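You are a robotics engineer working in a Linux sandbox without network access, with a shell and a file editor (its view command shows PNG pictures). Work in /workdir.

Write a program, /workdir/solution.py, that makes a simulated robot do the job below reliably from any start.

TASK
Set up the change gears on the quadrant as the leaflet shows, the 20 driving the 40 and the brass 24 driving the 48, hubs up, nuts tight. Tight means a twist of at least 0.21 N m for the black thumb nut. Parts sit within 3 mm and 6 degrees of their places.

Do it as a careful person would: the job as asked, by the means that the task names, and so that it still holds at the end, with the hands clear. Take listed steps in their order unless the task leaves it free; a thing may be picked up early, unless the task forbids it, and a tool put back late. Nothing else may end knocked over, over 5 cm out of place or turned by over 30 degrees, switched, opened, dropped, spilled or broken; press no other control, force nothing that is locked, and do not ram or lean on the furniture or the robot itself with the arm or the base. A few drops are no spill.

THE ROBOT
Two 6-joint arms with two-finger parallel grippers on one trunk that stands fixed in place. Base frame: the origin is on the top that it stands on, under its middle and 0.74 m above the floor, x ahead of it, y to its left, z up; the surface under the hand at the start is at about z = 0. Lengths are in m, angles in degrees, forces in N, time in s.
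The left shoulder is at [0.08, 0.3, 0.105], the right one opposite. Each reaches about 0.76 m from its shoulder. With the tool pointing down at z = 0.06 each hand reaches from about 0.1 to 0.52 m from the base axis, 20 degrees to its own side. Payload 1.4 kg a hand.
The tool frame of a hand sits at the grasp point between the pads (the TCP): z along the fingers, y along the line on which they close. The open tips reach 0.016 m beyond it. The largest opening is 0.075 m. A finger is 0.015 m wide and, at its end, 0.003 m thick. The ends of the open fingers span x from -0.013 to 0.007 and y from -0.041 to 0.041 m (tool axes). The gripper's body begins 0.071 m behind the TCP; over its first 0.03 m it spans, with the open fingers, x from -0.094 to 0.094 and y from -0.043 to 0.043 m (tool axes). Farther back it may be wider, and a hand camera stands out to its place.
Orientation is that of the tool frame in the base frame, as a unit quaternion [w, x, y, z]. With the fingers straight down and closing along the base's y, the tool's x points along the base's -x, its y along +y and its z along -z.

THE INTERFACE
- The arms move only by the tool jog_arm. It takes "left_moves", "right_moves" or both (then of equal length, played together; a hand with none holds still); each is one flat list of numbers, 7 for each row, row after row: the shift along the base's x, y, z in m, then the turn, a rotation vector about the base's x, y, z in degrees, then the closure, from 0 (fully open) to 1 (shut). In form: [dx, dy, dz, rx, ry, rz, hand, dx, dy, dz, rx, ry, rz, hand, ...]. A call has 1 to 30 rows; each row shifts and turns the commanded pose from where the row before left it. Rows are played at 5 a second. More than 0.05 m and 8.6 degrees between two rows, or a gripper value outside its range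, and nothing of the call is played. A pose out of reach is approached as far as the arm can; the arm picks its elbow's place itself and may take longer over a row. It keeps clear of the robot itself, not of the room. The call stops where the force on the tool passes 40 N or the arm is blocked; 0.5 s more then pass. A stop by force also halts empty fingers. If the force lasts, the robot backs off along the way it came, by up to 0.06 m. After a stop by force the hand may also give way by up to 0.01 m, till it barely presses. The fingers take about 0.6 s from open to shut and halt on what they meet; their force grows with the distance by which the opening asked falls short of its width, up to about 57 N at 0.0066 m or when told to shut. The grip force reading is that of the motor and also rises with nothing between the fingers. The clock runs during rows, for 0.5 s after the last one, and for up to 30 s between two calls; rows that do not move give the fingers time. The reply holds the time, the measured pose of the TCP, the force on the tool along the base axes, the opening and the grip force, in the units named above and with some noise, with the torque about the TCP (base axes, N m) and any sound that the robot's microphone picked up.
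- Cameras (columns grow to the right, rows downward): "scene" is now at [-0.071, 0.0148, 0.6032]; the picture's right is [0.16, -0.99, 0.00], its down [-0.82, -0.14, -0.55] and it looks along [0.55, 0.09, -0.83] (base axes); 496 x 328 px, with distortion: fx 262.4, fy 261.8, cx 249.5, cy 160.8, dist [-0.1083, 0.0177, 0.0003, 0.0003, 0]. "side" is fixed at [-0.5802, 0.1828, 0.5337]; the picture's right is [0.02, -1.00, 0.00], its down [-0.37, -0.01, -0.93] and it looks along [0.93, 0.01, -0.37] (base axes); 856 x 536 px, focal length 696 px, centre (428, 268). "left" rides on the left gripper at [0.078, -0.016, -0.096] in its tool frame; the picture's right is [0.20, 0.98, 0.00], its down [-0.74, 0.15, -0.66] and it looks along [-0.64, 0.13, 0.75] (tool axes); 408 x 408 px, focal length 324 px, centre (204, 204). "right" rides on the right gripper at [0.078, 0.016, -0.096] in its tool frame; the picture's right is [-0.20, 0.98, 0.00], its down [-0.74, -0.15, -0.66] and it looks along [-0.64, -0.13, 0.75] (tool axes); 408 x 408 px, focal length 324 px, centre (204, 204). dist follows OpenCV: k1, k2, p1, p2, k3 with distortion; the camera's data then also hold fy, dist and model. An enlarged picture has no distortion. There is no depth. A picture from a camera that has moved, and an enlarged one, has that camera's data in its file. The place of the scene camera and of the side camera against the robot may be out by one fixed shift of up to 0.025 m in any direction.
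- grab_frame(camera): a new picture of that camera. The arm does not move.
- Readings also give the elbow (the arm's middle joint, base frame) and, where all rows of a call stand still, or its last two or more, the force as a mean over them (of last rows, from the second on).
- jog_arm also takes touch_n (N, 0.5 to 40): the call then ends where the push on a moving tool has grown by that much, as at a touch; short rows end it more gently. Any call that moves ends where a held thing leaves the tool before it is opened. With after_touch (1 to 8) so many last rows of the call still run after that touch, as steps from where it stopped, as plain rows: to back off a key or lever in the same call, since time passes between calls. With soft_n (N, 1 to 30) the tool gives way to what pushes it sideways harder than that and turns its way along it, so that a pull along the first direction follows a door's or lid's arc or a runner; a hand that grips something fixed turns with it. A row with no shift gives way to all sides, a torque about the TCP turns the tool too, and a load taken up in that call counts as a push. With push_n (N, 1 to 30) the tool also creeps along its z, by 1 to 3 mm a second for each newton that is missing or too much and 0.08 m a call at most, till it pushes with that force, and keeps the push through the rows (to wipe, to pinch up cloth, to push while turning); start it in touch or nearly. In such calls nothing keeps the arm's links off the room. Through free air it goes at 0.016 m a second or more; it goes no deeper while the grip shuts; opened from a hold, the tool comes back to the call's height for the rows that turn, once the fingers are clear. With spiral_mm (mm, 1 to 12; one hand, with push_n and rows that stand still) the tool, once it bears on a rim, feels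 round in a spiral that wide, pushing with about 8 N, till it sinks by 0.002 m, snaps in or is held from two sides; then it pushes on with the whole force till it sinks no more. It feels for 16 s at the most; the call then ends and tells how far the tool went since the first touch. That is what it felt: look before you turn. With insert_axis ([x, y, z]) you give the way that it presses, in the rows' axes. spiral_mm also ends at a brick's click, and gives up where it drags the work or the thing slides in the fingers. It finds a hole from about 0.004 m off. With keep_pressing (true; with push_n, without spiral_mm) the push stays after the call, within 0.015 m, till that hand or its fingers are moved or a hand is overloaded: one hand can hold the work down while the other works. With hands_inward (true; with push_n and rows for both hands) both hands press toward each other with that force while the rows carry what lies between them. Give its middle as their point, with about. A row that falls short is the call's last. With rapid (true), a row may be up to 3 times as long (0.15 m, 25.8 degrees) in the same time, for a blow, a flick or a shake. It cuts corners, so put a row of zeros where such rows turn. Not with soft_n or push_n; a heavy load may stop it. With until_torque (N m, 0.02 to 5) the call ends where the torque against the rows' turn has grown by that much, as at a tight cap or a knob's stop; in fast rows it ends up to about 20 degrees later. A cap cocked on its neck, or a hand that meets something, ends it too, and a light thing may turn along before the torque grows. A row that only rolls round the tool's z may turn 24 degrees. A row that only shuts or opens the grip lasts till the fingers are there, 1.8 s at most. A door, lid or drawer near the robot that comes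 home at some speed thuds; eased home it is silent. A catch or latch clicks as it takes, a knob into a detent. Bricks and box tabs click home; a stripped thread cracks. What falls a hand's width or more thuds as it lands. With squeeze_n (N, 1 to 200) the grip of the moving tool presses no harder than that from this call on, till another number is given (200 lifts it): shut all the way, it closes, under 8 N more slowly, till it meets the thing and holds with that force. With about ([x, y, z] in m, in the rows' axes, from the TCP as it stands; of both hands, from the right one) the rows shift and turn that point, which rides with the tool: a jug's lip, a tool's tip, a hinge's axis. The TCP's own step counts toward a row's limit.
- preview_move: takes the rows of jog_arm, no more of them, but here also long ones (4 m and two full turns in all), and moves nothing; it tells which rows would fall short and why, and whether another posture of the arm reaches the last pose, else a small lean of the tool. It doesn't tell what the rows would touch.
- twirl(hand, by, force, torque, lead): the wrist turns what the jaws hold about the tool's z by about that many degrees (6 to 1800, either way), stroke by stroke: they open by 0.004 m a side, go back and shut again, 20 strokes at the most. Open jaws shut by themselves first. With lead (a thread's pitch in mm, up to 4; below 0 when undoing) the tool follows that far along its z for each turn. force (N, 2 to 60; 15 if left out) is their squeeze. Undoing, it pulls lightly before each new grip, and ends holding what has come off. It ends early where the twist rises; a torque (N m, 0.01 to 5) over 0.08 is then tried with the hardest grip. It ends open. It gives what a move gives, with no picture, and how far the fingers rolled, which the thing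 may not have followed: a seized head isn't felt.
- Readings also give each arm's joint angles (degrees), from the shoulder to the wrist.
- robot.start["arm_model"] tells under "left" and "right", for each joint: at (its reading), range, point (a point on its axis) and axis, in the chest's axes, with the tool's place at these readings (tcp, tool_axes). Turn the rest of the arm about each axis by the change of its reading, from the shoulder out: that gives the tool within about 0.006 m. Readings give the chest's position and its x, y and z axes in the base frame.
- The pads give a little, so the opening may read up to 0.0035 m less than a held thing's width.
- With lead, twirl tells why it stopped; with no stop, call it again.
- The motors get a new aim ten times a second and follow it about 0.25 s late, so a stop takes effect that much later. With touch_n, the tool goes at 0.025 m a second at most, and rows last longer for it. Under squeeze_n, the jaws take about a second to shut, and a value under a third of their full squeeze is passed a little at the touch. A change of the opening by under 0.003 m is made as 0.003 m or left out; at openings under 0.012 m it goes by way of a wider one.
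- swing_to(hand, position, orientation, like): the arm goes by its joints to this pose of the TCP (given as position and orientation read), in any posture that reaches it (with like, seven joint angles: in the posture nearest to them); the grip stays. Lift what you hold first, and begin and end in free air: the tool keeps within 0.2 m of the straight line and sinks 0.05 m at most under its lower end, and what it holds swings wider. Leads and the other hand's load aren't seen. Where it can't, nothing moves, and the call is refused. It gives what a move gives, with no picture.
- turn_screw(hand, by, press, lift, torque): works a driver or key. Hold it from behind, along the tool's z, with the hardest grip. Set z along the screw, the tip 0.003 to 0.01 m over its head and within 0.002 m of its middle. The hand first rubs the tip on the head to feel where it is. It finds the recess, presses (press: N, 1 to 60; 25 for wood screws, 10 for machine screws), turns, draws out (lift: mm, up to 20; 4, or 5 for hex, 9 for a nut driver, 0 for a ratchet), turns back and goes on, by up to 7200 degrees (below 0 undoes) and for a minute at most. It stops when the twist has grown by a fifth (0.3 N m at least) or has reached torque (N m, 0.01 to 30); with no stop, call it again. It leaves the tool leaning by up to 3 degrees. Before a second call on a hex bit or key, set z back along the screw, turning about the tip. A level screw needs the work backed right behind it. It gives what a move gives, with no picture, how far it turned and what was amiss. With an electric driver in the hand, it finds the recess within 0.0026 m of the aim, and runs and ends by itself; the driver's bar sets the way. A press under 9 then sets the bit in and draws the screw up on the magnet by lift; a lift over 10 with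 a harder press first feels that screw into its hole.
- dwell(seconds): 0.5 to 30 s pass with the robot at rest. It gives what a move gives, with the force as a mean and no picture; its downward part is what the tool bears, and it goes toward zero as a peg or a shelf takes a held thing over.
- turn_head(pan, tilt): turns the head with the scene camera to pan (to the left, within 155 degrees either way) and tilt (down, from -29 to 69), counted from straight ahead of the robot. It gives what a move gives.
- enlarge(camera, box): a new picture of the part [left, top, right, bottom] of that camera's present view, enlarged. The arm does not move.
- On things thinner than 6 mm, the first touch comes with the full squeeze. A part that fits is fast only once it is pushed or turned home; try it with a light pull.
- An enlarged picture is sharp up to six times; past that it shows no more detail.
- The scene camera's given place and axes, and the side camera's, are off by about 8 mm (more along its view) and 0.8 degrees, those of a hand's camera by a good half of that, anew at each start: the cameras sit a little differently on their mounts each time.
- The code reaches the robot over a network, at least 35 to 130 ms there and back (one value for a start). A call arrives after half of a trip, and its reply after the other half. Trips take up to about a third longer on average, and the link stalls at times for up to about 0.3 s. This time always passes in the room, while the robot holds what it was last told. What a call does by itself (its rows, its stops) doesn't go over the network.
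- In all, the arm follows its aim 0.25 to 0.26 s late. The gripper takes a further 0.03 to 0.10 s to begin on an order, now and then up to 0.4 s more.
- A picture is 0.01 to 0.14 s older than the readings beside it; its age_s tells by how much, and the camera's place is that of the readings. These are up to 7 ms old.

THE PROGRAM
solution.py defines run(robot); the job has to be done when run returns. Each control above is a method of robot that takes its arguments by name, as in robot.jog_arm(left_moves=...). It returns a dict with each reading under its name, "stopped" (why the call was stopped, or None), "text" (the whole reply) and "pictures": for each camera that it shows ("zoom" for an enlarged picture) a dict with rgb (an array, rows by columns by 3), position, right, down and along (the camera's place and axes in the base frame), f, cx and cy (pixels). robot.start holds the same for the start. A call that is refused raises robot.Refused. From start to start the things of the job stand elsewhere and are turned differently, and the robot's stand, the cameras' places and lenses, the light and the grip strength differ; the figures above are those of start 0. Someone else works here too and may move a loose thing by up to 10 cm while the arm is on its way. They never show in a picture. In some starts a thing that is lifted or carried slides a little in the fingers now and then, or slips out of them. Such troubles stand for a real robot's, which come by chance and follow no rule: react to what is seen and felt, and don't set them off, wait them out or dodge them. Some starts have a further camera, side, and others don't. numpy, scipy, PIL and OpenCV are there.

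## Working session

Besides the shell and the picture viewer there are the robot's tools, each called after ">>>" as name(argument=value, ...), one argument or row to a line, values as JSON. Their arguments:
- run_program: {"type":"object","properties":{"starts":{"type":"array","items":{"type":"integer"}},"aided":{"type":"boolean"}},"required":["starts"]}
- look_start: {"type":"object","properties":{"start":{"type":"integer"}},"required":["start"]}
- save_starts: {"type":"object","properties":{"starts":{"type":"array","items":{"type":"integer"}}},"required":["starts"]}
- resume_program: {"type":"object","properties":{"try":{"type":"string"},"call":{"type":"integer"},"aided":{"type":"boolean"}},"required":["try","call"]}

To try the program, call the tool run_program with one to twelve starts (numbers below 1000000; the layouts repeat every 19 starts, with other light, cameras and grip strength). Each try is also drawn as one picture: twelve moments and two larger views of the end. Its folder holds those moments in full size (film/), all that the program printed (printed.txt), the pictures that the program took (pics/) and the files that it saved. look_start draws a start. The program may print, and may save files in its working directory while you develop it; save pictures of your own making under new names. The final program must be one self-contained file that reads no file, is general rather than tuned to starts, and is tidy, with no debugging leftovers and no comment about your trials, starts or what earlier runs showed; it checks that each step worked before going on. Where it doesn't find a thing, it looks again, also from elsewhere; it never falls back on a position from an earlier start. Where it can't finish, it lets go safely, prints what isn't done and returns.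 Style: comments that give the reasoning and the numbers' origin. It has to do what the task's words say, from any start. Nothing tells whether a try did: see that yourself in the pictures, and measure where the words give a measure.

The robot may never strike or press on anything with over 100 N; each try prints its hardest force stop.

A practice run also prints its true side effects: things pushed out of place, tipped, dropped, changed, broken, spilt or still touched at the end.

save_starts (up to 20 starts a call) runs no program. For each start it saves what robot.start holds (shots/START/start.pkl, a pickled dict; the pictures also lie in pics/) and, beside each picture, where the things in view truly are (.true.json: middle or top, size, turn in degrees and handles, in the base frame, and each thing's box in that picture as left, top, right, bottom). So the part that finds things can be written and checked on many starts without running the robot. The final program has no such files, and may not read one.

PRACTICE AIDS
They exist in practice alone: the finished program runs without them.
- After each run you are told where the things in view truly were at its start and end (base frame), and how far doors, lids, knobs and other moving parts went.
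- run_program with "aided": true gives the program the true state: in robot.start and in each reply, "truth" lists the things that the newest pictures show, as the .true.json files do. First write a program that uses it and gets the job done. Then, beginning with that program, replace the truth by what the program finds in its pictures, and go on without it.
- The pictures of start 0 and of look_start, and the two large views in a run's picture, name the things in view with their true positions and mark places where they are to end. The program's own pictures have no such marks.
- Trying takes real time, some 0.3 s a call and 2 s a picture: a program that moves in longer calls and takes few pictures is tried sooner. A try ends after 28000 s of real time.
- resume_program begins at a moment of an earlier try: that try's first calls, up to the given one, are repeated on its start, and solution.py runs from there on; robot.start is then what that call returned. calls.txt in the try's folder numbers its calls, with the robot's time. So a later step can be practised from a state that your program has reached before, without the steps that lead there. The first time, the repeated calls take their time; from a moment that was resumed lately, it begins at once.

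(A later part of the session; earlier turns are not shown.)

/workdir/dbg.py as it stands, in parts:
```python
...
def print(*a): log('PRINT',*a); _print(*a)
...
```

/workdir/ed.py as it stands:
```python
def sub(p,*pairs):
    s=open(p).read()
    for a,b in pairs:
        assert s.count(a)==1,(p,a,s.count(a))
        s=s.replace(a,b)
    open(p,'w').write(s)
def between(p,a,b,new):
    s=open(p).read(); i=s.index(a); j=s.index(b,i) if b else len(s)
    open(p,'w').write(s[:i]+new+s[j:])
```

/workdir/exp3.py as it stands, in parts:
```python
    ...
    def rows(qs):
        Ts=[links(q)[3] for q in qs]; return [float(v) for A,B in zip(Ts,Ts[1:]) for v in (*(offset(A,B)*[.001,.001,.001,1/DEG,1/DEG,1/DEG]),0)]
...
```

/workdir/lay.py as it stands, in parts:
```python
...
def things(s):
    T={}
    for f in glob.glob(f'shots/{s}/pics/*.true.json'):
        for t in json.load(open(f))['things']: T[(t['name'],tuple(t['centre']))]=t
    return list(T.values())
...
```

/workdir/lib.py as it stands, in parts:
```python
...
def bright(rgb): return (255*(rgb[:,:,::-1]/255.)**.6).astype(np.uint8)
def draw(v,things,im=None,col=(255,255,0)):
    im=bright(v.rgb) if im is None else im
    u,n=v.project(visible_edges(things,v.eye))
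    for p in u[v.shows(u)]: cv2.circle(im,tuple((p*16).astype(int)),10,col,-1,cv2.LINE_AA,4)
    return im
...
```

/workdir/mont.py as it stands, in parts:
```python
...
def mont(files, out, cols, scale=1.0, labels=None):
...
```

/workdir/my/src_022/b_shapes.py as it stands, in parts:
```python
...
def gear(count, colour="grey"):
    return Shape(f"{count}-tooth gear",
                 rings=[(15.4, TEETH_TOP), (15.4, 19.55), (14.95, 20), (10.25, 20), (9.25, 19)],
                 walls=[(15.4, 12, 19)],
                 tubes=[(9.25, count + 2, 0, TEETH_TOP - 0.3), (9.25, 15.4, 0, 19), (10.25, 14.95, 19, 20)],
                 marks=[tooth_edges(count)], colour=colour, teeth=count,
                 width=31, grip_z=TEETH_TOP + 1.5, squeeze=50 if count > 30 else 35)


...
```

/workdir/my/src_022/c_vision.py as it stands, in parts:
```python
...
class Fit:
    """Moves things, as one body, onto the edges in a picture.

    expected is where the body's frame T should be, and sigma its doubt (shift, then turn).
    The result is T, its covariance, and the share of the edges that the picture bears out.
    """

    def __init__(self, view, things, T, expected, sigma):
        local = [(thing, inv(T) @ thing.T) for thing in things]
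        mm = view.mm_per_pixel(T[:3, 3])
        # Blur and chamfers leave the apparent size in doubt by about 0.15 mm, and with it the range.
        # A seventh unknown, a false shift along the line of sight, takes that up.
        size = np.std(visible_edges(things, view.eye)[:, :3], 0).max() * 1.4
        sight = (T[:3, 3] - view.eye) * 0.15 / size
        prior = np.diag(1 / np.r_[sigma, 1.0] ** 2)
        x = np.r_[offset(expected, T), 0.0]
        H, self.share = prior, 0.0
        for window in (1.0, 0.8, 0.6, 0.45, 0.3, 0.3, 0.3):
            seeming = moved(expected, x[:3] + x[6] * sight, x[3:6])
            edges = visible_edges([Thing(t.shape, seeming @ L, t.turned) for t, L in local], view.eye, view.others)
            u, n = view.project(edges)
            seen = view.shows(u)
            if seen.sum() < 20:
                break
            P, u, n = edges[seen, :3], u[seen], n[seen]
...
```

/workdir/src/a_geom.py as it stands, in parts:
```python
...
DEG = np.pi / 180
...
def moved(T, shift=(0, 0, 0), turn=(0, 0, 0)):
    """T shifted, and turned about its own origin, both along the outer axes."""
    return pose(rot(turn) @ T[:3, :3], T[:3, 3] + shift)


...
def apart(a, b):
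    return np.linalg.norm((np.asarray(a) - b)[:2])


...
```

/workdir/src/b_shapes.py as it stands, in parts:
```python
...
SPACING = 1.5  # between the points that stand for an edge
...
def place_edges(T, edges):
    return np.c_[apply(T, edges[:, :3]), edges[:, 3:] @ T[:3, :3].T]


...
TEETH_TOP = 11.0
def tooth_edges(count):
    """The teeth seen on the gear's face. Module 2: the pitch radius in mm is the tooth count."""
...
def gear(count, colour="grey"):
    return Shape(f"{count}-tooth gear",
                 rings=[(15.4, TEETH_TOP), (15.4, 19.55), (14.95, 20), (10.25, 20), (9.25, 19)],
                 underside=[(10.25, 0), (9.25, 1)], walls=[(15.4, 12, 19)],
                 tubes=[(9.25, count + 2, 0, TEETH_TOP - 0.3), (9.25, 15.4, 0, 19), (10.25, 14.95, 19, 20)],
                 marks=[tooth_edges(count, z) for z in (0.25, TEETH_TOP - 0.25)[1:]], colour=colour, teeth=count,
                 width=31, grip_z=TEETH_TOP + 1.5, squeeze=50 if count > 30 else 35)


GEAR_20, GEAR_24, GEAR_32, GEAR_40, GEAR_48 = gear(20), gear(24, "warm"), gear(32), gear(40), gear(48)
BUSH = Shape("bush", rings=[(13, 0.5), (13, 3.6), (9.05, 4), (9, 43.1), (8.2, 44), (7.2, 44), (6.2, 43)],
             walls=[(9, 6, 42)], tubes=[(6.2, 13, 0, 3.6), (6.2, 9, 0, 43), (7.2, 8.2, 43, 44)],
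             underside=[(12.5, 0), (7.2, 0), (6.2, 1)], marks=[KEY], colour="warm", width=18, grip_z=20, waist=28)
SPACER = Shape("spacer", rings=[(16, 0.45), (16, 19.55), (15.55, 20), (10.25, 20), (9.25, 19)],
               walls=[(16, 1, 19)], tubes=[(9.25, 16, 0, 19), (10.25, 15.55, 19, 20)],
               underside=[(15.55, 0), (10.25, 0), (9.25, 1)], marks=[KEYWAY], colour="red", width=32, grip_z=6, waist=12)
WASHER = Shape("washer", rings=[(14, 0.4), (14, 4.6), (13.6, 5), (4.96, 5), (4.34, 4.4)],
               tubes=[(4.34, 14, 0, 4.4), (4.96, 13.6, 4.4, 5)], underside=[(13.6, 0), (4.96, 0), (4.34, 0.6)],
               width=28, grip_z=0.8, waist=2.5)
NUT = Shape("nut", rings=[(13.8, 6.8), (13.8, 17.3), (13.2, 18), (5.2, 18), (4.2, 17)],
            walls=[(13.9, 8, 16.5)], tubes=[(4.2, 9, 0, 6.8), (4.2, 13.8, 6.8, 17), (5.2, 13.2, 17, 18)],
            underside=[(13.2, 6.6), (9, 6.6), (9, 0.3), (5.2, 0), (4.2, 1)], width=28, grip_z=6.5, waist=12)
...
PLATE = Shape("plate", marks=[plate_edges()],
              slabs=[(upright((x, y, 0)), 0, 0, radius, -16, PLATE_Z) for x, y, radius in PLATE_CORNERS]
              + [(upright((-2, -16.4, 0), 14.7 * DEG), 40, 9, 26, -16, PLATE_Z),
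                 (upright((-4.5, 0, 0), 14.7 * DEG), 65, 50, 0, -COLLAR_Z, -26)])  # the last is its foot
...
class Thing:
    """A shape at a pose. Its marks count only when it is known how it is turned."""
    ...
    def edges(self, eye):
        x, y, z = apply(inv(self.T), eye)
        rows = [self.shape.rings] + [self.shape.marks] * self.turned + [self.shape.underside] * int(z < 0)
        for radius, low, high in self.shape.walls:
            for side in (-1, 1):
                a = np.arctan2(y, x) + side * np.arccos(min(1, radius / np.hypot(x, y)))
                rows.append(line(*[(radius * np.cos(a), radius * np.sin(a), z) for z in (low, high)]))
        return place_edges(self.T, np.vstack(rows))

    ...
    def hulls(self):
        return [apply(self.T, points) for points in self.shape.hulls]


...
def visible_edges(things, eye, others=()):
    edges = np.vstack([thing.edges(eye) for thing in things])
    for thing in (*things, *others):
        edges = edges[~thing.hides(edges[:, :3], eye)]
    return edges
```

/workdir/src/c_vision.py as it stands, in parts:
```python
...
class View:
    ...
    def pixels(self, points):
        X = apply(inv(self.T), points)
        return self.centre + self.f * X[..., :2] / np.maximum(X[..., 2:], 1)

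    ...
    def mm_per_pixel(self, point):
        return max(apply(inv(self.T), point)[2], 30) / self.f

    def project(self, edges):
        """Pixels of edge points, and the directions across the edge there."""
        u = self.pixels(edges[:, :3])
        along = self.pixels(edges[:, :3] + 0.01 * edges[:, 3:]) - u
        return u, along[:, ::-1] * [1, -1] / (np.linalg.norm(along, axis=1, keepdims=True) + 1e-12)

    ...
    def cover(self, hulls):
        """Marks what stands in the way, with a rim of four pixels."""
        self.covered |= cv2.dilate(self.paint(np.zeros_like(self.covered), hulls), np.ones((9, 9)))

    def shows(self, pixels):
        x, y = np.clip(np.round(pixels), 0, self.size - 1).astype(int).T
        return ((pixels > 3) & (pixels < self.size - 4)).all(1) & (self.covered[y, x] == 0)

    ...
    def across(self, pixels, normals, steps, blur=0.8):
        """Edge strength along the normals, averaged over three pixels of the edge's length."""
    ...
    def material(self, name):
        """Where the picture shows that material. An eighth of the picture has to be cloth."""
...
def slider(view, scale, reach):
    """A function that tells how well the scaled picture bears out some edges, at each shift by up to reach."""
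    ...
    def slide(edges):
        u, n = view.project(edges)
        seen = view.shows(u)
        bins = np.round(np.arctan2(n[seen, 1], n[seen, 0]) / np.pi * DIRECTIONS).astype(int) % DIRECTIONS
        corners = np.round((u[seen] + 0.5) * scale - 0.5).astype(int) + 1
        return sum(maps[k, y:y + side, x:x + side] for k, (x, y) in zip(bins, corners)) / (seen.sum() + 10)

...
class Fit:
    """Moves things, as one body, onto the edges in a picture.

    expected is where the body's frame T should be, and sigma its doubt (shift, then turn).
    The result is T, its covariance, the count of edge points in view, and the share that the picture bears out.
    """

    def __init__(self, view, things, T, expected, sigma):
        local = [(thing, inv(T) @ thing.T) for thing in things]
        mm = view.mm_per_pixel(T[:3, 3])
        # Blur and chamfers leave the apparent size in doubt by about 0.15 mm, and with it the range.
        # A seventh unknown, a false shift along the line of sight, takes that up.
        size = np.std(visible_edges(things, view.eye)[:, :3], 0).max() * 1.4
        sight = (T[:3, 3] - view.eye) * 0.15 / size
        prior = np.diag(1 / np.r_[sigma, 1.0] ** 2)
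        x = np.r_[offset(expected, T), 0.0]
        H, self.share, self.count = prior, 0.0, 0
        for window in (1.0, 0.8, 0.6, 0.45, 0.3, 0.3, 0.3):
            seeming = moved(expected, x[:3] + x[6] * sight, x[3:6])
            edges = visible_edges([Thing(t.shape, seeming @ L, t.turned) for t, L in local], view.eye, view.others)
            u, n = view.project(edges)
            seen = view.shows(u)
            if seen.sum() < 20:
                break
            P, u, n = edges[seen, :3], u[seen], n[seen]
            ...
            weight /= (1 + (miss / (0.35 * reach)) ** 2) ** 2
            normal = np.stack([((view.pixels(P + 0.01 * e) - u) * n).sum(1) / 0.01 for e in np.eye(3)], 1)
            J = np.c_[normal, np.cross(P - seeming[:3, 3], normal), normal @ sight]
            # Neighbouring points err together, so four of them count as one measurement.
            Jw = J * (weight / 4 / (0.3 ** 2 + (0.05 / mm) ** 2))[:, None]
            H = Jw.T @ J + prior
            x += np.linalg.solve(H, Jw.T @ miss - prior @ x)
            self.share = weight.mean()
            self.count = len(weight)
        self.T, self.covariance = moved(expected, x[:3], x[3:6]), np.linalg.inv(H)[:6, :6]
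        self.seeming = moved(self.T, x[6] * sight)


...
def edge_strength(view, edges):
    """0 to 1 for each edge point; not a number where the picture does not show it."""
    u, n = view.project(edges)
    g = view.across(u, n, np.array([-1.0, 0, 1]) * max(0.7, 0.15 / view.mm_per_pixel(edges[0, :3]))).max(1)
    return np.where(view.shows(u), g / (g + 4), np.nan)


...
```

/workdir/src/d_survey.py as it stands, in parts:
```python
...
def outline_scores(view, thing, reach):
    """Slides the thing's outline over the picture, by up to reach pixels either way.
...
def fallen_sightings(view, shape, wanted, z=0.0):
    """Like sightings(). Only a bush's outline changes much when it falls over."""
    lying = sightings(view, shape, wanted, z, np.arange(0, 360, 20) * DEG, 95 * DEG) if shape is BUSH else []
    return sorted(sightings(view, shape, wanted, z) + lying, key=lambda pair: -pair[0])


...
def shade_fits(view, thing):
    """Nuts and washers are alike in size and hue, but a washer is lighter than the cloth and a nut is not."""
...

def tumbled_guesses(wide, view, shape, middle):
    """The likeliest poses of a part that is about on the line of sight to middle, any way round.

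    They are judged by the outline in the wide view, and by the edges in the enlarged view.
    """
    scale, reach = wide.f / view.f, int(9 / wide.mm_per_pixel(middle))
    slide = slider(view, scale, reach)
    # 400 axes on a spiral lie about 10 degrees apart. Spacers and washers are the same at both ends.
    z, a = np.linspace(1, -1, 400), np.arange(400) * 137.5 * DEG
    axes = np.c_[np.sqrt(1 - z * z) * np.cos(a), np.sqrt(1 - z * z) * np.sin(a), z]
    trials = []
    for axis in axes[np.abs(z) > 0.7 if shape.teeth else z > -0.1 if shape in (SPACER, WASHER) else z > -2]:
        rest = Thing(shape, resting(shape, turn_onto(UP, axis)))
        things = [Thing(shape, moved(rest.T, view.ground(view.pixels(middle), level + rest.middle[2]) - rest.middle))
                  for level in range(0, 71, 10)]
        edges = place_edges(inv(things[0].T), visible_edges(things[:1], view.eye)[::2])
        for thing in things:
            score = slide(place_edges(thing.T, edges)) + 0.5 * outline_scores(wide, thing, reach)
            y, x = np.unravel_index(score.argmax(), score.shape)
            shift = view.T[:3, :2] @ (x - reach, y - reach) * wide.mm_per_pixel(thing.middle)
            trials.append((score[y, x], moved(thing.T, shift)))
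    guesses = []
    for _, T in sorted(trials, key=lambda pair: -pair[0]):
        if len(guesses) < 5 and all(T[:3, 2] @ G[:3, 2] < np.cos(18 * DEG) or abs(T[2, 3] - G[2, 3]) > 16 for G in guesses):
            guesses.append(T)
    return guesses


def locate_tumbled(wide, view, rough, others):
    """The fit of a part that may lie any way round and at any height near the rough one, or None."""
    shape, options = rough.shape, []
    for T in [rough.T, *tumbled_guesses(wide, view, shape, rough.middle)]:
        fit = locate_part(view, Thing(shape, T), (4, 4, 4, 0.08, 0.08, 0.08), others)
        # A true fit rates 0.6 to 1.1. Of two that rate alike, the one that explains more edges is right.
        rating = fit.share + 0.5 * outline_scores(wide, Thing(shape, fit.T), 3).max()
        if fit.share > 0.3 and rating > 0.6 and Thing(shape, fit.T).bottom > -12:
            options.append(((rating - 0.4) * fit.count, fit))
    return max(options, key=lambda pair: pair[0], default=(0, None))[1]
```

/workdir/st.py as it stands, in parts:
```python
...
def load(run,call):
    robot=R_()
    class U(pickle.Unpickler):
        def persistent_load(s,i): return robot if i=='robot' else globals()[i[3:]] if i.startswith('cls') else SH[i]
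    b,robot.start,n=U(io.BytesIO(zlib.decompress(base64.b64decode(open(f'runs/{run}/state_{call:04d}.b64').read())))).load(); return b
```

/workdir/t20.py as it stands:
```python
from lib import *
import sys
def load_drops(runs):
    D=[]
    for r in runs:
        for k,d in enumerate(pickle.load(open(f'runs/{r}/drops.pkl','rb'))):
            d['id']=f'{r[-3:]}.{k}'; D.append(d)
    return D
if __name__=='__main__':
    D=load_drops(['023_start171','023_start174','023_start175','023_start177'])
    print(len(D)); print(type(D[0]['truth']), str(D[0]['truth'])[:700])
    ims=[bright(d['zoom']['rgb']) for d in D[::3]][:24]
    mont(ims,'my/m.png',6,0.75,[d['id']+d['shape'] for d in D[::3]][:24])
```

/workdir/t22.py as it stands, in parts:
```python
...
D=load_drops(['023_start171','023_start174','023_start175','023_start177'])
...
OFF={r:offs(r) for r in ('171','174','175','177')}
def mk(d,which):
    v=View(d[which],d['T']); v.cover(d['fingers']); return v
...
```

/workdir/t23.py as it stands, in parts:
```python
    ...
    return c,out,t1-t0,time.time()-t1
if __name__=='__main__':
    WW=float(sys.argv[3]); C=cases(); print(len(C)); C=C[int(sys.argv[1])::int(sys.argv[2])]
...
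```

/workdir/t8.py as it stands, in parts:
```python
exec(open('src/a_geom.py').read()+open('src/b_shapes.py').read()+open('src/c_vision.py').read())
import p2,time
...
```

```bash
cd /workdir; cat > /tmp/e3.py <<'E'
from ed import *
sub('src/b_shapes.py',
('[tooth_edges(count, z) for z in (0.25, TEETH_TOP - 0.25)[1:]]','[tooth_edges(count)]'),
('''        rows = [self.shape.rings] + [self.shape.marks] * self.turned + [self.shape.underside] * int(z < 0)
''','''        rows = [self.shape.rings] + [self.shape.underside] * int(z < 0)
        if self.turned:  # teeth show on whichever face is towards the eye
            rows.append(self.shape.marks * (1, 1, z > 0 or not self.shape.teeth, 1, 1, 1))
'''))
sub('src/d_survey.py',
('''    scale, reach = wide.f / view.f, int(9 / wide.mm_per_pixel(middle))
    slide = slider(view, scale, reach)
''','''    # Shifts are tried in ten steps of 0.9 mm either way.
    slide, reach = slider(view, view.mm_per_pixel(middle) / 0.9, 10), round(9 / wide.mm_per_pixel(middle))
'''),
('''            score = slide(place_edges(thing.T, edges)) + 0.5 * outline_scores(wide, thing, reach)
            y, x = np.unravel_index(score.argmax(), score.shape)
            shift = view.T[:3, :2] @ (x - reach, y - reach) * wide.mm_per_pixel(thing.middle)
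            trials.append((score[y, x], moved(thing.T, shift)))
''','''            score = slide(place_edges(thing.T, edges)) + cv2.resize(outline_scores(wide, thing, reach), (21, 21)) / 2
            y, x = np.unravel_index(score.argmax(), score.shape)
            step = 0.9 * wide.mm_per_pixel(thing.middle) / wide.mm_per_pixel(middle)
            trials.append((score[y, x], moved(thing.T, view.T[:3, :2] @ (x - 10, y - 10) * step)))
'''))
E
python3 /tmp/e3.py; cat > t25.py <<'E'
from t22 import *
import t23
def one(i):
    d=D[i]; shape=SH[d['shape']]; known=[Thing(SH[a],b,c) for a,b,c in d['known']]; run=d['id'][:3]
    wide=mk(d,'wide'); zoom=mk(d,'zoom'); near=np.r_[d['at'][:2],30]
    true=[(1000*np.array(t['centre'])+OFF[run],t['tilt']) for t in d['truth'] if K.get(t['name']) is shape]
    true=[(p,t) for p,t in true if not any(k.shape is shape and apart(k.place,p)<8 for k in known)]
    for t in known:
        if t.shape.colour==shape.colour and t.shape is not PLATE: wide.cover(t.hulls())
    t0=time.time()
    wanted=lambda place,give: apart(place,near)<170+give
    S=sorted([p for z in (0,35) for p in fallen_sightings(wide,shape,wanted,z)],key=lambda p:-p[0]); C=[]
    for s,t in S:
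        if s>0.3 and all(np.linalg.norm(wide.pixels(t.middle)-wide.pixels(c.middle))>25 for _,c in C): C.append((s,t))
    t1=time.time(); out=[]
    for s,t in C[:4]:
        ray=t.middle-wide.eye; ray/=np.linalg.norm(ray)
        m=min(true,key=lambda p:np.linalg.norm(np.cross(p[0]-t.middle,ray))) if true else (np.zeros(3),0)
        o='%s%.2f'%('*'*int(np.linalg.norm(np.cross(m[0]-t.middle,ray))<10),s)
        if zoom.shows(zoom.pixels(np.vstack(t.hulls()))).mean()>0.8:
            f=locate_tumbled(wide,zoom,t,known)
            o+='(-)' if f is None else '(%.2f e%d %d/%d)'%(f.share,np.linalg.norm(Thing(shape,f.T).middle-m[0]),np.arccos(f.T[2,2])/DEG,m[1])
        out.append(o)
    vis=[t for p,t in true if apart(p,near)<160 and wide.shows(wide.pixels(p[None]))[0]]
    return '%s %s %s %s'%(d['id'],d['shape'][:3],vis,' '.join(out).replace('0.','.')),t1-t0,time.time()-t1
if __name__=='__main__':
    idx=[i for i,d in enumerate(D) if d['truth']][int(sys.argv[1])::int(sys.argv[2])]
    R=Pool(2).map(one,idx)
    for r in R: print(r[0])
    print(np.mean([r[1] for r in R]),np.max([r[2] for r in R]))
E
export OMP_NUM_THREADS=1; time python3 t25.py 1 3
```

```text
171.1 nut [47] *.72 .49 .40 .39
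171.4 was [180] *.87(.61 e3 0/180) .82 .45 .44
171.7 spa [] 
171.10 nut [47, 0] *.71 *.68(.56 e6 0/0) .53 .47
171.13 24- [0] *.78(.63 e3 0/0) .49
171.16 spa [0, 90] *.87(.63 e4 0/0) *.75
171.19 20- [0] .55 *.45(.57 e4 0/0) .43 .39(-)
171.22 was [] .64 .52(.42 e154 0/180) .45 .41(-)
171.25 was [0] *.87 .60 .58 .58
171.28 nut [0, 0] *.77(.56 e5 0/0) *.61
171.31 bus [96] *.69 .32 .32 .31
171.34 40- [] .44 .32
171.37 48- [0] *.85(.61 e4 0/0)
174.2 bus [93] *.75 .53 .43 .38
174.5 nut [] .53 .46 .42 .33
174.8 bus [0, 93] *.82 *.66(.37 e6 3/0) .53(-) .43
174.11 20- [10] .57 *.49(.44 e3 10/10) .35 .35(-)
174.14 was [173] *.72(.47 e4 6/173) .52(.38 e60 2/173) .51(-) .44
174.17 was [180, 174, 0] *.71(.50 e3 0/0) *.70 *.55(.48 e2 6/174) .44
174.20 24- [4] *.76(.43 e2 3/4) .35
174.23 bus [] *.61 .55(-) .49 .44
174.26 48- [15] *.68 .33 .31
174.29 40- [] 
175.1 nut [] .49(.52 e123 106/180) .41 .37(.67 e128 106/180) .37(.55 e121 106/180)
175.4 was [161] .50 .42(.47 e23 100/161) .41 *.37(.48 e4 18/161)
175.7 bus [] 
175.10 bus [] 
175.13 was [161, 0] .62 *.52(.49 e2 0/0) *.42 .41
175.16 nut [0] *.77(.51 e6 0/0) .51(.50 e52 99/0) .45 .43
175.19 was [161, 180] *.92(.67 e1 0/180) .57 *.48 .41(-)
175.22 20- [] .63 .59 *.58(.60 e2 179/180) .47
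175.25 spa [90] *.75
177.0 was [0] *.92(.59 e3 0/0) .42 .40 .32
177.3 was [0] *.48 .42 .39 .37
177.6 spa [11] *.73(.59 e2 11/11)
177.9 20- [0] *.75 .57 .54 .38(-)
177.12 nut [0] *.87(.54 e4 0/0) .38 .36
177.15 nut [] .60 *.49(-) .43(.45 e74 80/161) .39
177.18 24- [180] *.56
177.21 nut [161] .76(.44 e38 1/180) *.76 .47 *.42(.57 e14 89/180)
177.24 bus [93] *.69 .36
177.27 was [0] *.84(.59 e3 0/0) .70 .43 .41
177.30 bus [93, 2] *.59 *.53(.67 e5 2/2) .37 .35(-)
177.33 spa [13] *.45(.40 e6 12/13)
177.36 bus [93, 96] *.84 *.69 .57 .41
177.39 40- [23] *.68(-)
177.42 48- [72] .34 .32 *.30(-)
0.38166826329332715 17.107043027877808
real	1m53.893s
user	3m35.599s
sys	0m0.530s
```

```bash
cd /workdir; cat > t26.py <<'E'
from t22 import *
ims=[];L=[]
for id in sys.argv[1:]:
    d=next(d for d in D if d['id']==id); shape=SH[d['shape']]; known=[Thing(SH[a],b,c) for a,b,c in d['known']]
    wide=mk(d,'wide'); zoom=mk(d,'zoom'); near=np.r_[d['at'][:2],30]
    for t in known:
        if t.shape.colour==shape.colour and t.shape is not PLATE: wide.cover(t.hulls())
    S=sorted([p for z in (0,35) for p in fallen_sightings(wide,shape,lambda place,give: apart(place,near)<170+give,z)],key=lambda p:-p[0]); C=[]
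    for s,t in S:
        if s>0.3 and all(np.linalg.norm(wide.pixels(t.middle)-wide.pixels(c.middle))>25 for _,c in C): C.append((s,t))
    im=bright(zoom.rgb); l=id
    for s,t in C[:4]:
        if zoom.shows(zoom.pixels(np.vstack(t.hulls()))).mean()>0.8:
            f=locate_tumbled(wide,zoom,t,known)
            if f: draw(zoom,[Thing(shape,f.T,True if shape.teeth else False)],im); l+=' %.2f n%d b%d'%(f.share,f.count,Thing(shape,f.T).bottom)
    m=wide.material('grey')
    ims+=[im,np.where(m[...,None]>0,bright(wide.rgb),bright(wide.rgb)//3)]; L+=[l,'']
mont(ims,'my/m.png',4,1,L)
E
python3 t26.py 175.1 175.4 175.16 177.15
```

```text
(no output)
```

View /workdir/my/m.png

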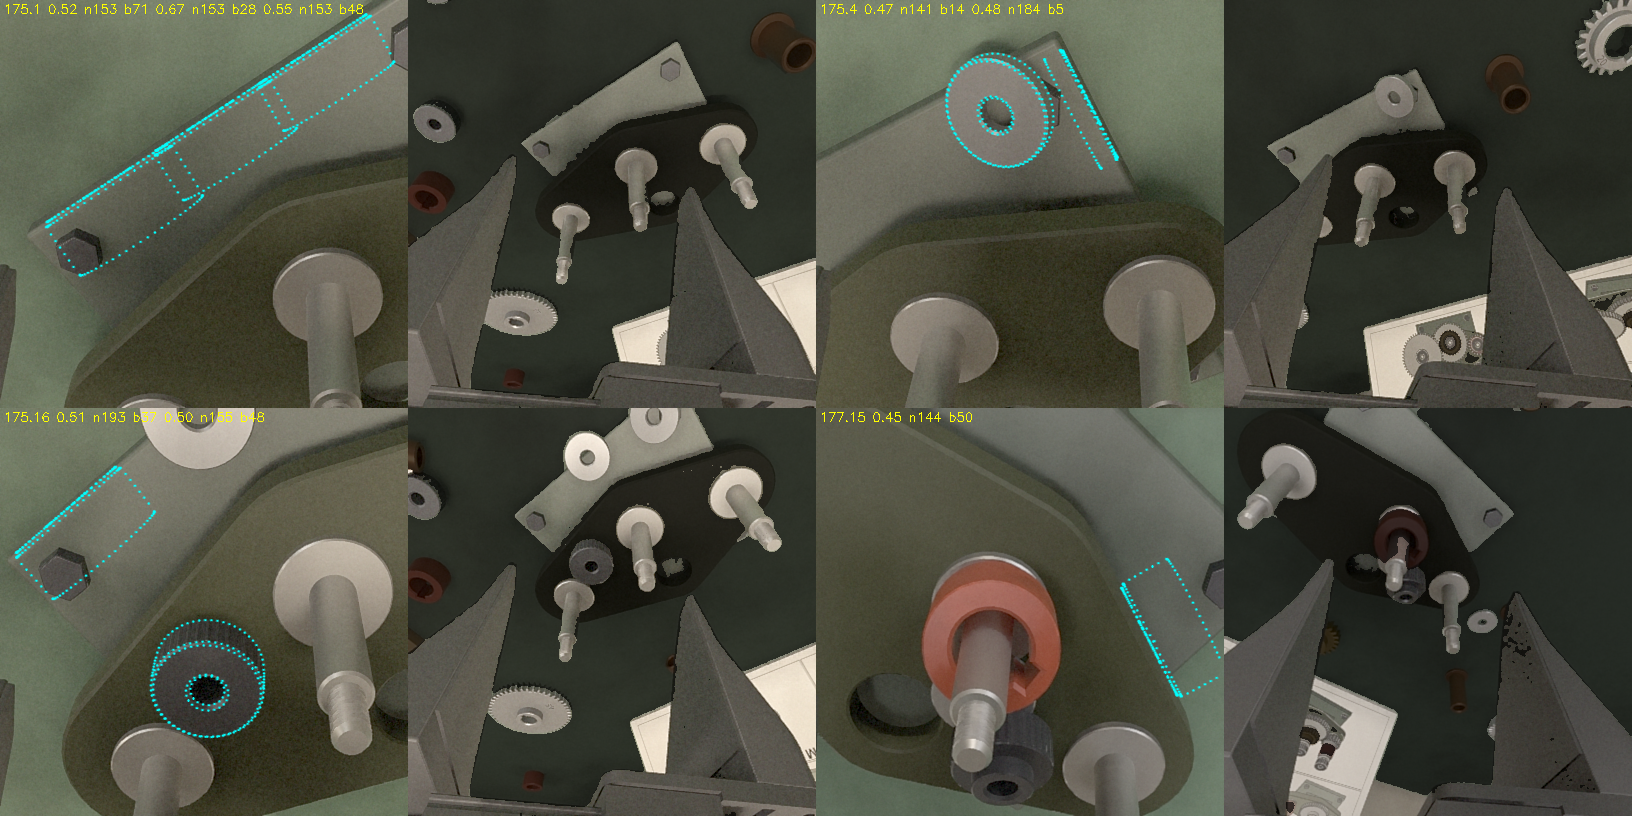

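```bash
cd /workdir; cat > /tmp/e4.py <<'E'
from ed import *
sub('src/c_vision.py',
('''            self.count = len(weight)
''',''),('H, self.share, self.count = prior, 0.0, 0','H, self.share = prior, 0.0'),
('''    The result is T, its covariance, the count of edge points in view, and the share that the picture bears out.''','''    The result is T, its covariance, and the share of the edges that the picture bears out.'''))
sub('src/d_survey.py',
('''def tumbled_guesses(''','''def distinct_edges(view, thing, others=()):
    """The thing's edge points, 1.5 mm apart as seen: rings that are seen edge on would else count many times."""
    edges = visible_edges([thing], view.eye, others)
    cells = np.round(view.pixels(edges[:, :3]) * view.mm_per_pixel(thing.place) / SPACING)
    return edges[np.unique(cells, axis=0, return_index=True)[1]]


def tumbled_guesses('''),
('visible_edges(things[:1], view.eye)[::2])','distinct_edges(view, things[0]))'),
)
between('src/d_survey.py','        # A true fit rates',None,'''        part = Thing(shape, fit.seeming, bool(shape.teeth))
        strength = edge_strength(view, distinct_edges(view, part, others))
        count = np.isfinite(strength).sum()
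        options.append((fit, np.nansum(strength) / (count + 10), count, outline_scores(wide, part, 3).max(), count/len(distinct_edges(view,part))))
    return options
''')
sub('src/c_vision.py',('''    u, n = view.project(edges)
    g = view.across(u, n, np.array([-1.0, 0, 1]) * max(0.7, 0.15 / view.mm_per_pixel(edges[0, :3]))).max(1)''','''    if not len(edges):
        return np.empty(0)
    u, n = view.project(edges)
    g = view.across(u, n, np.array([-1.0, 0, 1]) * max(0.7, 0.15 / view.mm_per_pixel(edges[0, :3]))).max(1)'''))
E
python3 /tmp/e4.py; cat > t27.py <<'E'
from t22 import *
def one(i):
    d=D[i]; known=[Thing(SH[a],b,c) for a,b,c in d['known']]; run=d['id'][:3]; res=[]
    allt=[(K[t['name']],1000*np.array(t['centre'])+OFF[run],t['tilt']) for t in d['truth'] if t['name'] in K]
    near=np.r_[d['at'][:2],30]
    for shape in {SH[d['shape']],[NUT,WASHER,BUSH,SPACER,GEAR_20,GEAR_24][i%6]}:
        wide=mk(d,'wide'); zoom=mk(d,'zoom')
        for t in known:
            if t.shape.colour==shape.colour and t.shape is not PLATE: wide.cover(t.hulls())
        S=sorted([p for z in (0,35) for p in fallen_sightings(wide,shape,lambda place,give: apart(place,near)<120+give,z)],key=lambda p:-p[0]); C=[]
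        for s,t in S:
            if s>0.3 and all(np.linalg.norm(wide.pixels(t.middle)-wide.pixels(c.middle))>25 for _,c in C): C.append((s,t))
        for s,t in C[:4]:
            if zoom.shows(zoom.pixels(np.vstack(t.hulls()))).mean()<0.8: continue
            ray=t.middle-wide.eye; ray/=np.linalg.norm(ray)
            under=[(a,p,tl) for a,p,tl in allt if np.linalg.norm(np.cross(p-t.middle,ray))<(14 if a is shape else a.radius+6)]
            mine=[u for u in under if u[0] is shape]
            kind='true' if mine else 'other' if under else 'none'
            out=[]
            for fit,st,n,fill,vis in locate_tumbled(wide,zoom,t,known):
                th=Thing(shape,fit.T); tl=np.arccos(th.T[2,2])/DEG; ok=False
                for _,p,tilt in mine:
                    dt=abs(tl-tilt) if shape not in (WASHER,SPACER) else min(abs(tl-tilt),abs(180-tl-tilt))
                    ok|=dt<9 and np.linalg.norm(th.middle-p)<13
                out.append(dict(share=fit.share,st=st,n=n,fill=fill,vis=vis,ok=ok,bottom=th.bottom,tilt=tl,shade=shade_fits(wide,th)))
            res.append((d['id'],shape.name,kind,s,out))
    return res
if __name__=='__main__':
    idx=[i for i,d in enumerate(D) if d['truth']]
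    R=sum(Pool(2).map(one,idx,4),[]); pickle.dump(R,open('my/fall2.pkl','wb')); print(len(R))
E
export OMP_NUM_THREADS=1; time python3 t27.py
```

```text
230
real	9m24.985s
user	18m28.476s
sys	0m1.537s
```

```bash
cd /workdir; cat > t28.py <<'E'
import pickle,numpy as np,collections
R=pickle.load(open('/workdir/my/fall2.pkl','rb'))
print(collections.Counter((r[2],any(o['ok'] for o in r[4])) for r in R))
rate=dict(share=lambda o:o['share']+.5*o['fill'],st=lambda o:o['st']+.25*o['fill'],st0=lambda o:o['st'],both=lambda o:o['share']+o['st']+.5*o['fill'],both2=lambda o:o['share']+2*o['st']+.5*o['fill'])
for nm,f in rate.items():
  for pw in (0,1):
    def best(r,base):
        c=[o for o in r[4] if o['bottom']>-12 and o['vis']>0.5]
        return max(c,key=lambda o:(f(o)-base)*o['n']**pw,default=None)
    good=np.array([f(o) for r in R for o in r[4] if o['ok']]); base=0.6*np.median(good)
    B=[(r,best(r,base)) for r in R]; B=[(r,o) for r,o in B if o]
    g=np.array([f(o) for r,o in B if o['ok']]); s=''
    for pc in (3,10,20):
        th=np.percentile(g,pc); s+=' | th %.2f ok %d wrongpose %d other %d none %d'%(th,(g>th).sum(),*[sum(f(o)>th and not o['ok'] and r[2]==k for r,o in B) for k in ('true','other','none')])
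    print(nm,pw,s)
f=rate['both']
for r in R:
    c=[o for o in r[4] if o['bottom']>-12 and o['vis']>0.5]
    if c:
        o=max(c,key=lambda o:(f(o)-.8)*o['n'])
        if not o['ok'] and f(o)>1.05: print(r[0],r[1][:4],r[2],'%.2f %.2f %.2f n%d t%d b%d'%(o['share'],o['st'],o['fill'],o['n'],o['tilt'],o['bottom']),o['shade'],end=' | ')
E
python3 t28.py
```

```text
Counter({('true', True): 90, ('none', False): 77, ('other', False): 57, ('true', False): 6})
share 0  | th 0.63 ok 83 wrongpose 3 other 11 none 26 | th 0.70 ok 77 wrongpose 3 other 7 none 19 | th 0.74 ok 68 wrongpose 3 other 4 none 18
share 1  | th 0.63 ok 84 wrongpose 2 other 11 none 26 | th 0.70 ok 78 wrongpose 2 other 7 none 19 | th 0.74 ok 69 wrongpose 2 other 4 none 17
st 0  | th 0.68 ok 85 wrongpose 3 other 13 none 2 | th 0.72 ok 79 wrongpose 3 other 11 none 2 | th 0.77 ok 70 wrongpose 1 other 8 none 2
st 1  | th 0.68 ok 85 wrongpose 3 other 13 none 2 | th 0.72 ok 79 wrongpose 2 other 11 none 2 | th 0.77 ok 70 wrongpose 1 other 8 none 2
st0 0  | th 0.55 ok 84 wrongpose 3 other 12 none 2 | th 0.59 ok 78 wrongpose 3 other 9 none 2 | th 0.62 ok 69 wrongpose 2 other 6 none 1
st0 1  | th 0.55 ok 85 wrongpose 2 other 12 none 2 | th 0.59 ok 79 wrongpose 2 other 8 none 1 | th 0.62 ok 70 wrongpose 1 other 6 none 1
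both 0  | th 1.21 ok 84 wrongpose 2 other 11 none 7 | th 1.30 ok 78 wrongpose 2 other 7 none 3 | th 1.36 ok 69 wrongpose 2 other 5 none 2
both 1  | th 1.21 ok 85 wrongpose 1 other 11 none 7 | th 1.30 ok 79 wrongpose 1 other 7 none 3 | th 1.36 ok 70 wrongpose 1 other 5 none 2
both2 0  | th 1.78 ok 84 wrongpose 2 other 9 none 3 | th 1.89 ok 78 wrongpose 2 other 8 none 2 | th 1.98 ok 69 wrongpose 2 other 6 none 2
both2 1  | th 1.78 ok 84 wrongpose 2 other 9 none 3 | th 1.89 ok 78 wrongpose 2 other 8 none 2 | th 1.97 ok 69 wrongpose 2 other 6 none 2
171.0 nut none 0.57 0.32 0.49 n42 t99 b72 True | 171.1 wash none 0.52 0.43 0.21 n49 t69 b7 False | 171.6 nut none 0.54 0.32 0.51 n49 t104 b69 True | 171.7 wash none 0.52 0.40 0.52 n50 t97 b9 False | 171.9 nut none 0.57 0.38 0.57 n59 t101 b80 True | 171.10 nut none 0.61 0.41 0.47 n60 t103 b1 True | 171.12 24-t none 0.33 0.48 0.56 n103 t139 b-7 True | 171.19 wash other 0.38 0.54 0.45 n115 t2 b50 True | 171.22 wash other 0.32 0.56 0.39 n107 t4 b53 False | 171.23 wash other 0.39 0.52 0.35 n115 t0 b41 False | 171.24 wash other 0.35 0.54 0.50 n117 t3 b50 True | 171.31 wash other 0.39 0.59 0.56 n115 t1 b49 False | 171.36 nut none 0.45 0.44 0.71 n62 t114 b67 False | 174.6 nut none 0.46 0.43 0.60 n57 t120 b17 True | 174.9 bush none 0.43 0.59 0.77 n179 t0 b36 True | 174.14 wash none 0.38 0.48 0.46 n113 t2 b5 False | 174.16 nut other 0.39 0.62 0.69 n130 t2 b21 False | 174.22 nut other 0.23 0.58 0.64 n125 t9 b9 False | 174.23 wash true 0.23 0.60 0.53 n99 t25 b0 False | 174.28 nut none 0.40 0.43 0.51 n67 t102 b65 True | 175.0 nut none 0.48 0.36 0.67 n69 t93 b58 True | 175.0 nut none 0.54 0.31 0.39 n63 t108 b26 True | 175.1 nut none 0.51 0.33 0.56 n63 t106 b69 True | 175.1 nut none 0.53 0.36 0.31 n67 t106 b-6 True | 175.1 nut none 0.51 0.33 0.51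 n64 t106 b75 True | 175.2 nut none 0.52 0.34 0.66 n53 t104 b37 True | 175.3 nut other 0.39 0.77 0.50 n124 t29 b1 False | 175.9 nut none 0.48 0.37 0.65 n63 t102 b64 True | 175.16 nut none 0.50 0.30 0.54 n63 t99 b67 True | 175.16 wash other 0.35 0.52 0.76 n122 t2 b50 False | 175.17 nut none 0.51 0.35 0.70 n56 t109 b27 True | 175.17 nut other 0.39 0.57 0.46 n133 t1 b1 False | 175.21 nut other 0.42 0.63 0.69 n130 t1 b-3 False | 177.5 nut other 0.33 0.62 0.67 n116 t8 b11 False | 177.12 wash other 0.37 0.51 0.76 n110 t0 b20 False | 177.14 nut none 0.49 0.48 0.68 n53 t96 b1 True | 177.17 nut other 0.35 0.52 0.47 n131 t155 b27 True | 177.21 nut other 0.44 0.59 0.77 n128 t1 b-2 False | 177.21 nut true 0.39 0.54 0.41 n86 t4 b0 True | 177.23 nut true 0.42 0.60 0.77 n143 t2 b0 True | 177.23 nut other 0.41 0.67 0.69 n132 t0 b-4 False | 177.29 nut other 0.42 0.66 0.48 n101 t1 b27 True | 177.35 nut other 0.35 0.72 0.71 n105 t8 b19 True | 177.36 wash none 0.43 0.41 0.52 n55 t78 b25 False | 177.39 40-t true 0.25 0.55 0.71 n253 t169 b16 True | 177.40 40-t none 0.52 0.81 0.67 n385 t23 b1 True | 
```

```bash
cd /workdir && ls && wc -l src/*.py && cat mk.sh && ls my | head -80
```

```text
__pycache__
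ba.py
ctx.sh
dbg.py
ed.py
exp1.py
exp2.py
exp3.py
exp4.py
exp5.py
exp6.py
exp7.py
exp8.py
exp9.py
exp_base.py
f1.py
fake.py
fit0.py
k1.py
k2.py
kin0.py
lay.py
lg.sh
lib.py
mk.sh
mont.py
my
p1.py
p2.py
pics
q1.py
q2.py
rs.sh
runs
shots
solution.py
src
st.py
start0
t1.py
t10.py
t11.py
t12.py
t13.py
t14.py
t15.py
t16.py
t17.py
t18.py
t19.py
t2.py
t20.py
t21.py
t22.py
t23.py
t24.py
t25.py
t26.py
t27.py
t28.py
t3.py
t4.py
t5.py
t6.py
t7.py
t8.py
t9.py
   132 src/a_geom.py
   216 src/b_shapes.py
   281 src/c_vision.py
   195 src/d_survey.py
   233 src/e_arm.py
   199 src/f_bench.py
   261 src/g_hands.py
   501 src/h_job.py
  2018 total
#!/bin/bash
# mk.sh [extra files]: development build
cd /workdir; for f in src/*.py; do cat $f; echo; echo; done > solution.py; cat dbg.py "$@" >> solution.py; python3 -m py_compile solution.py
a1.png
a2.png
fall.pkl
fall2.pkl
firsts.txt
fits.pkl
keys.pkl
m.png
m1.png
m2.png
q0.pkl
src_011
src_017
src_020
src_022
```

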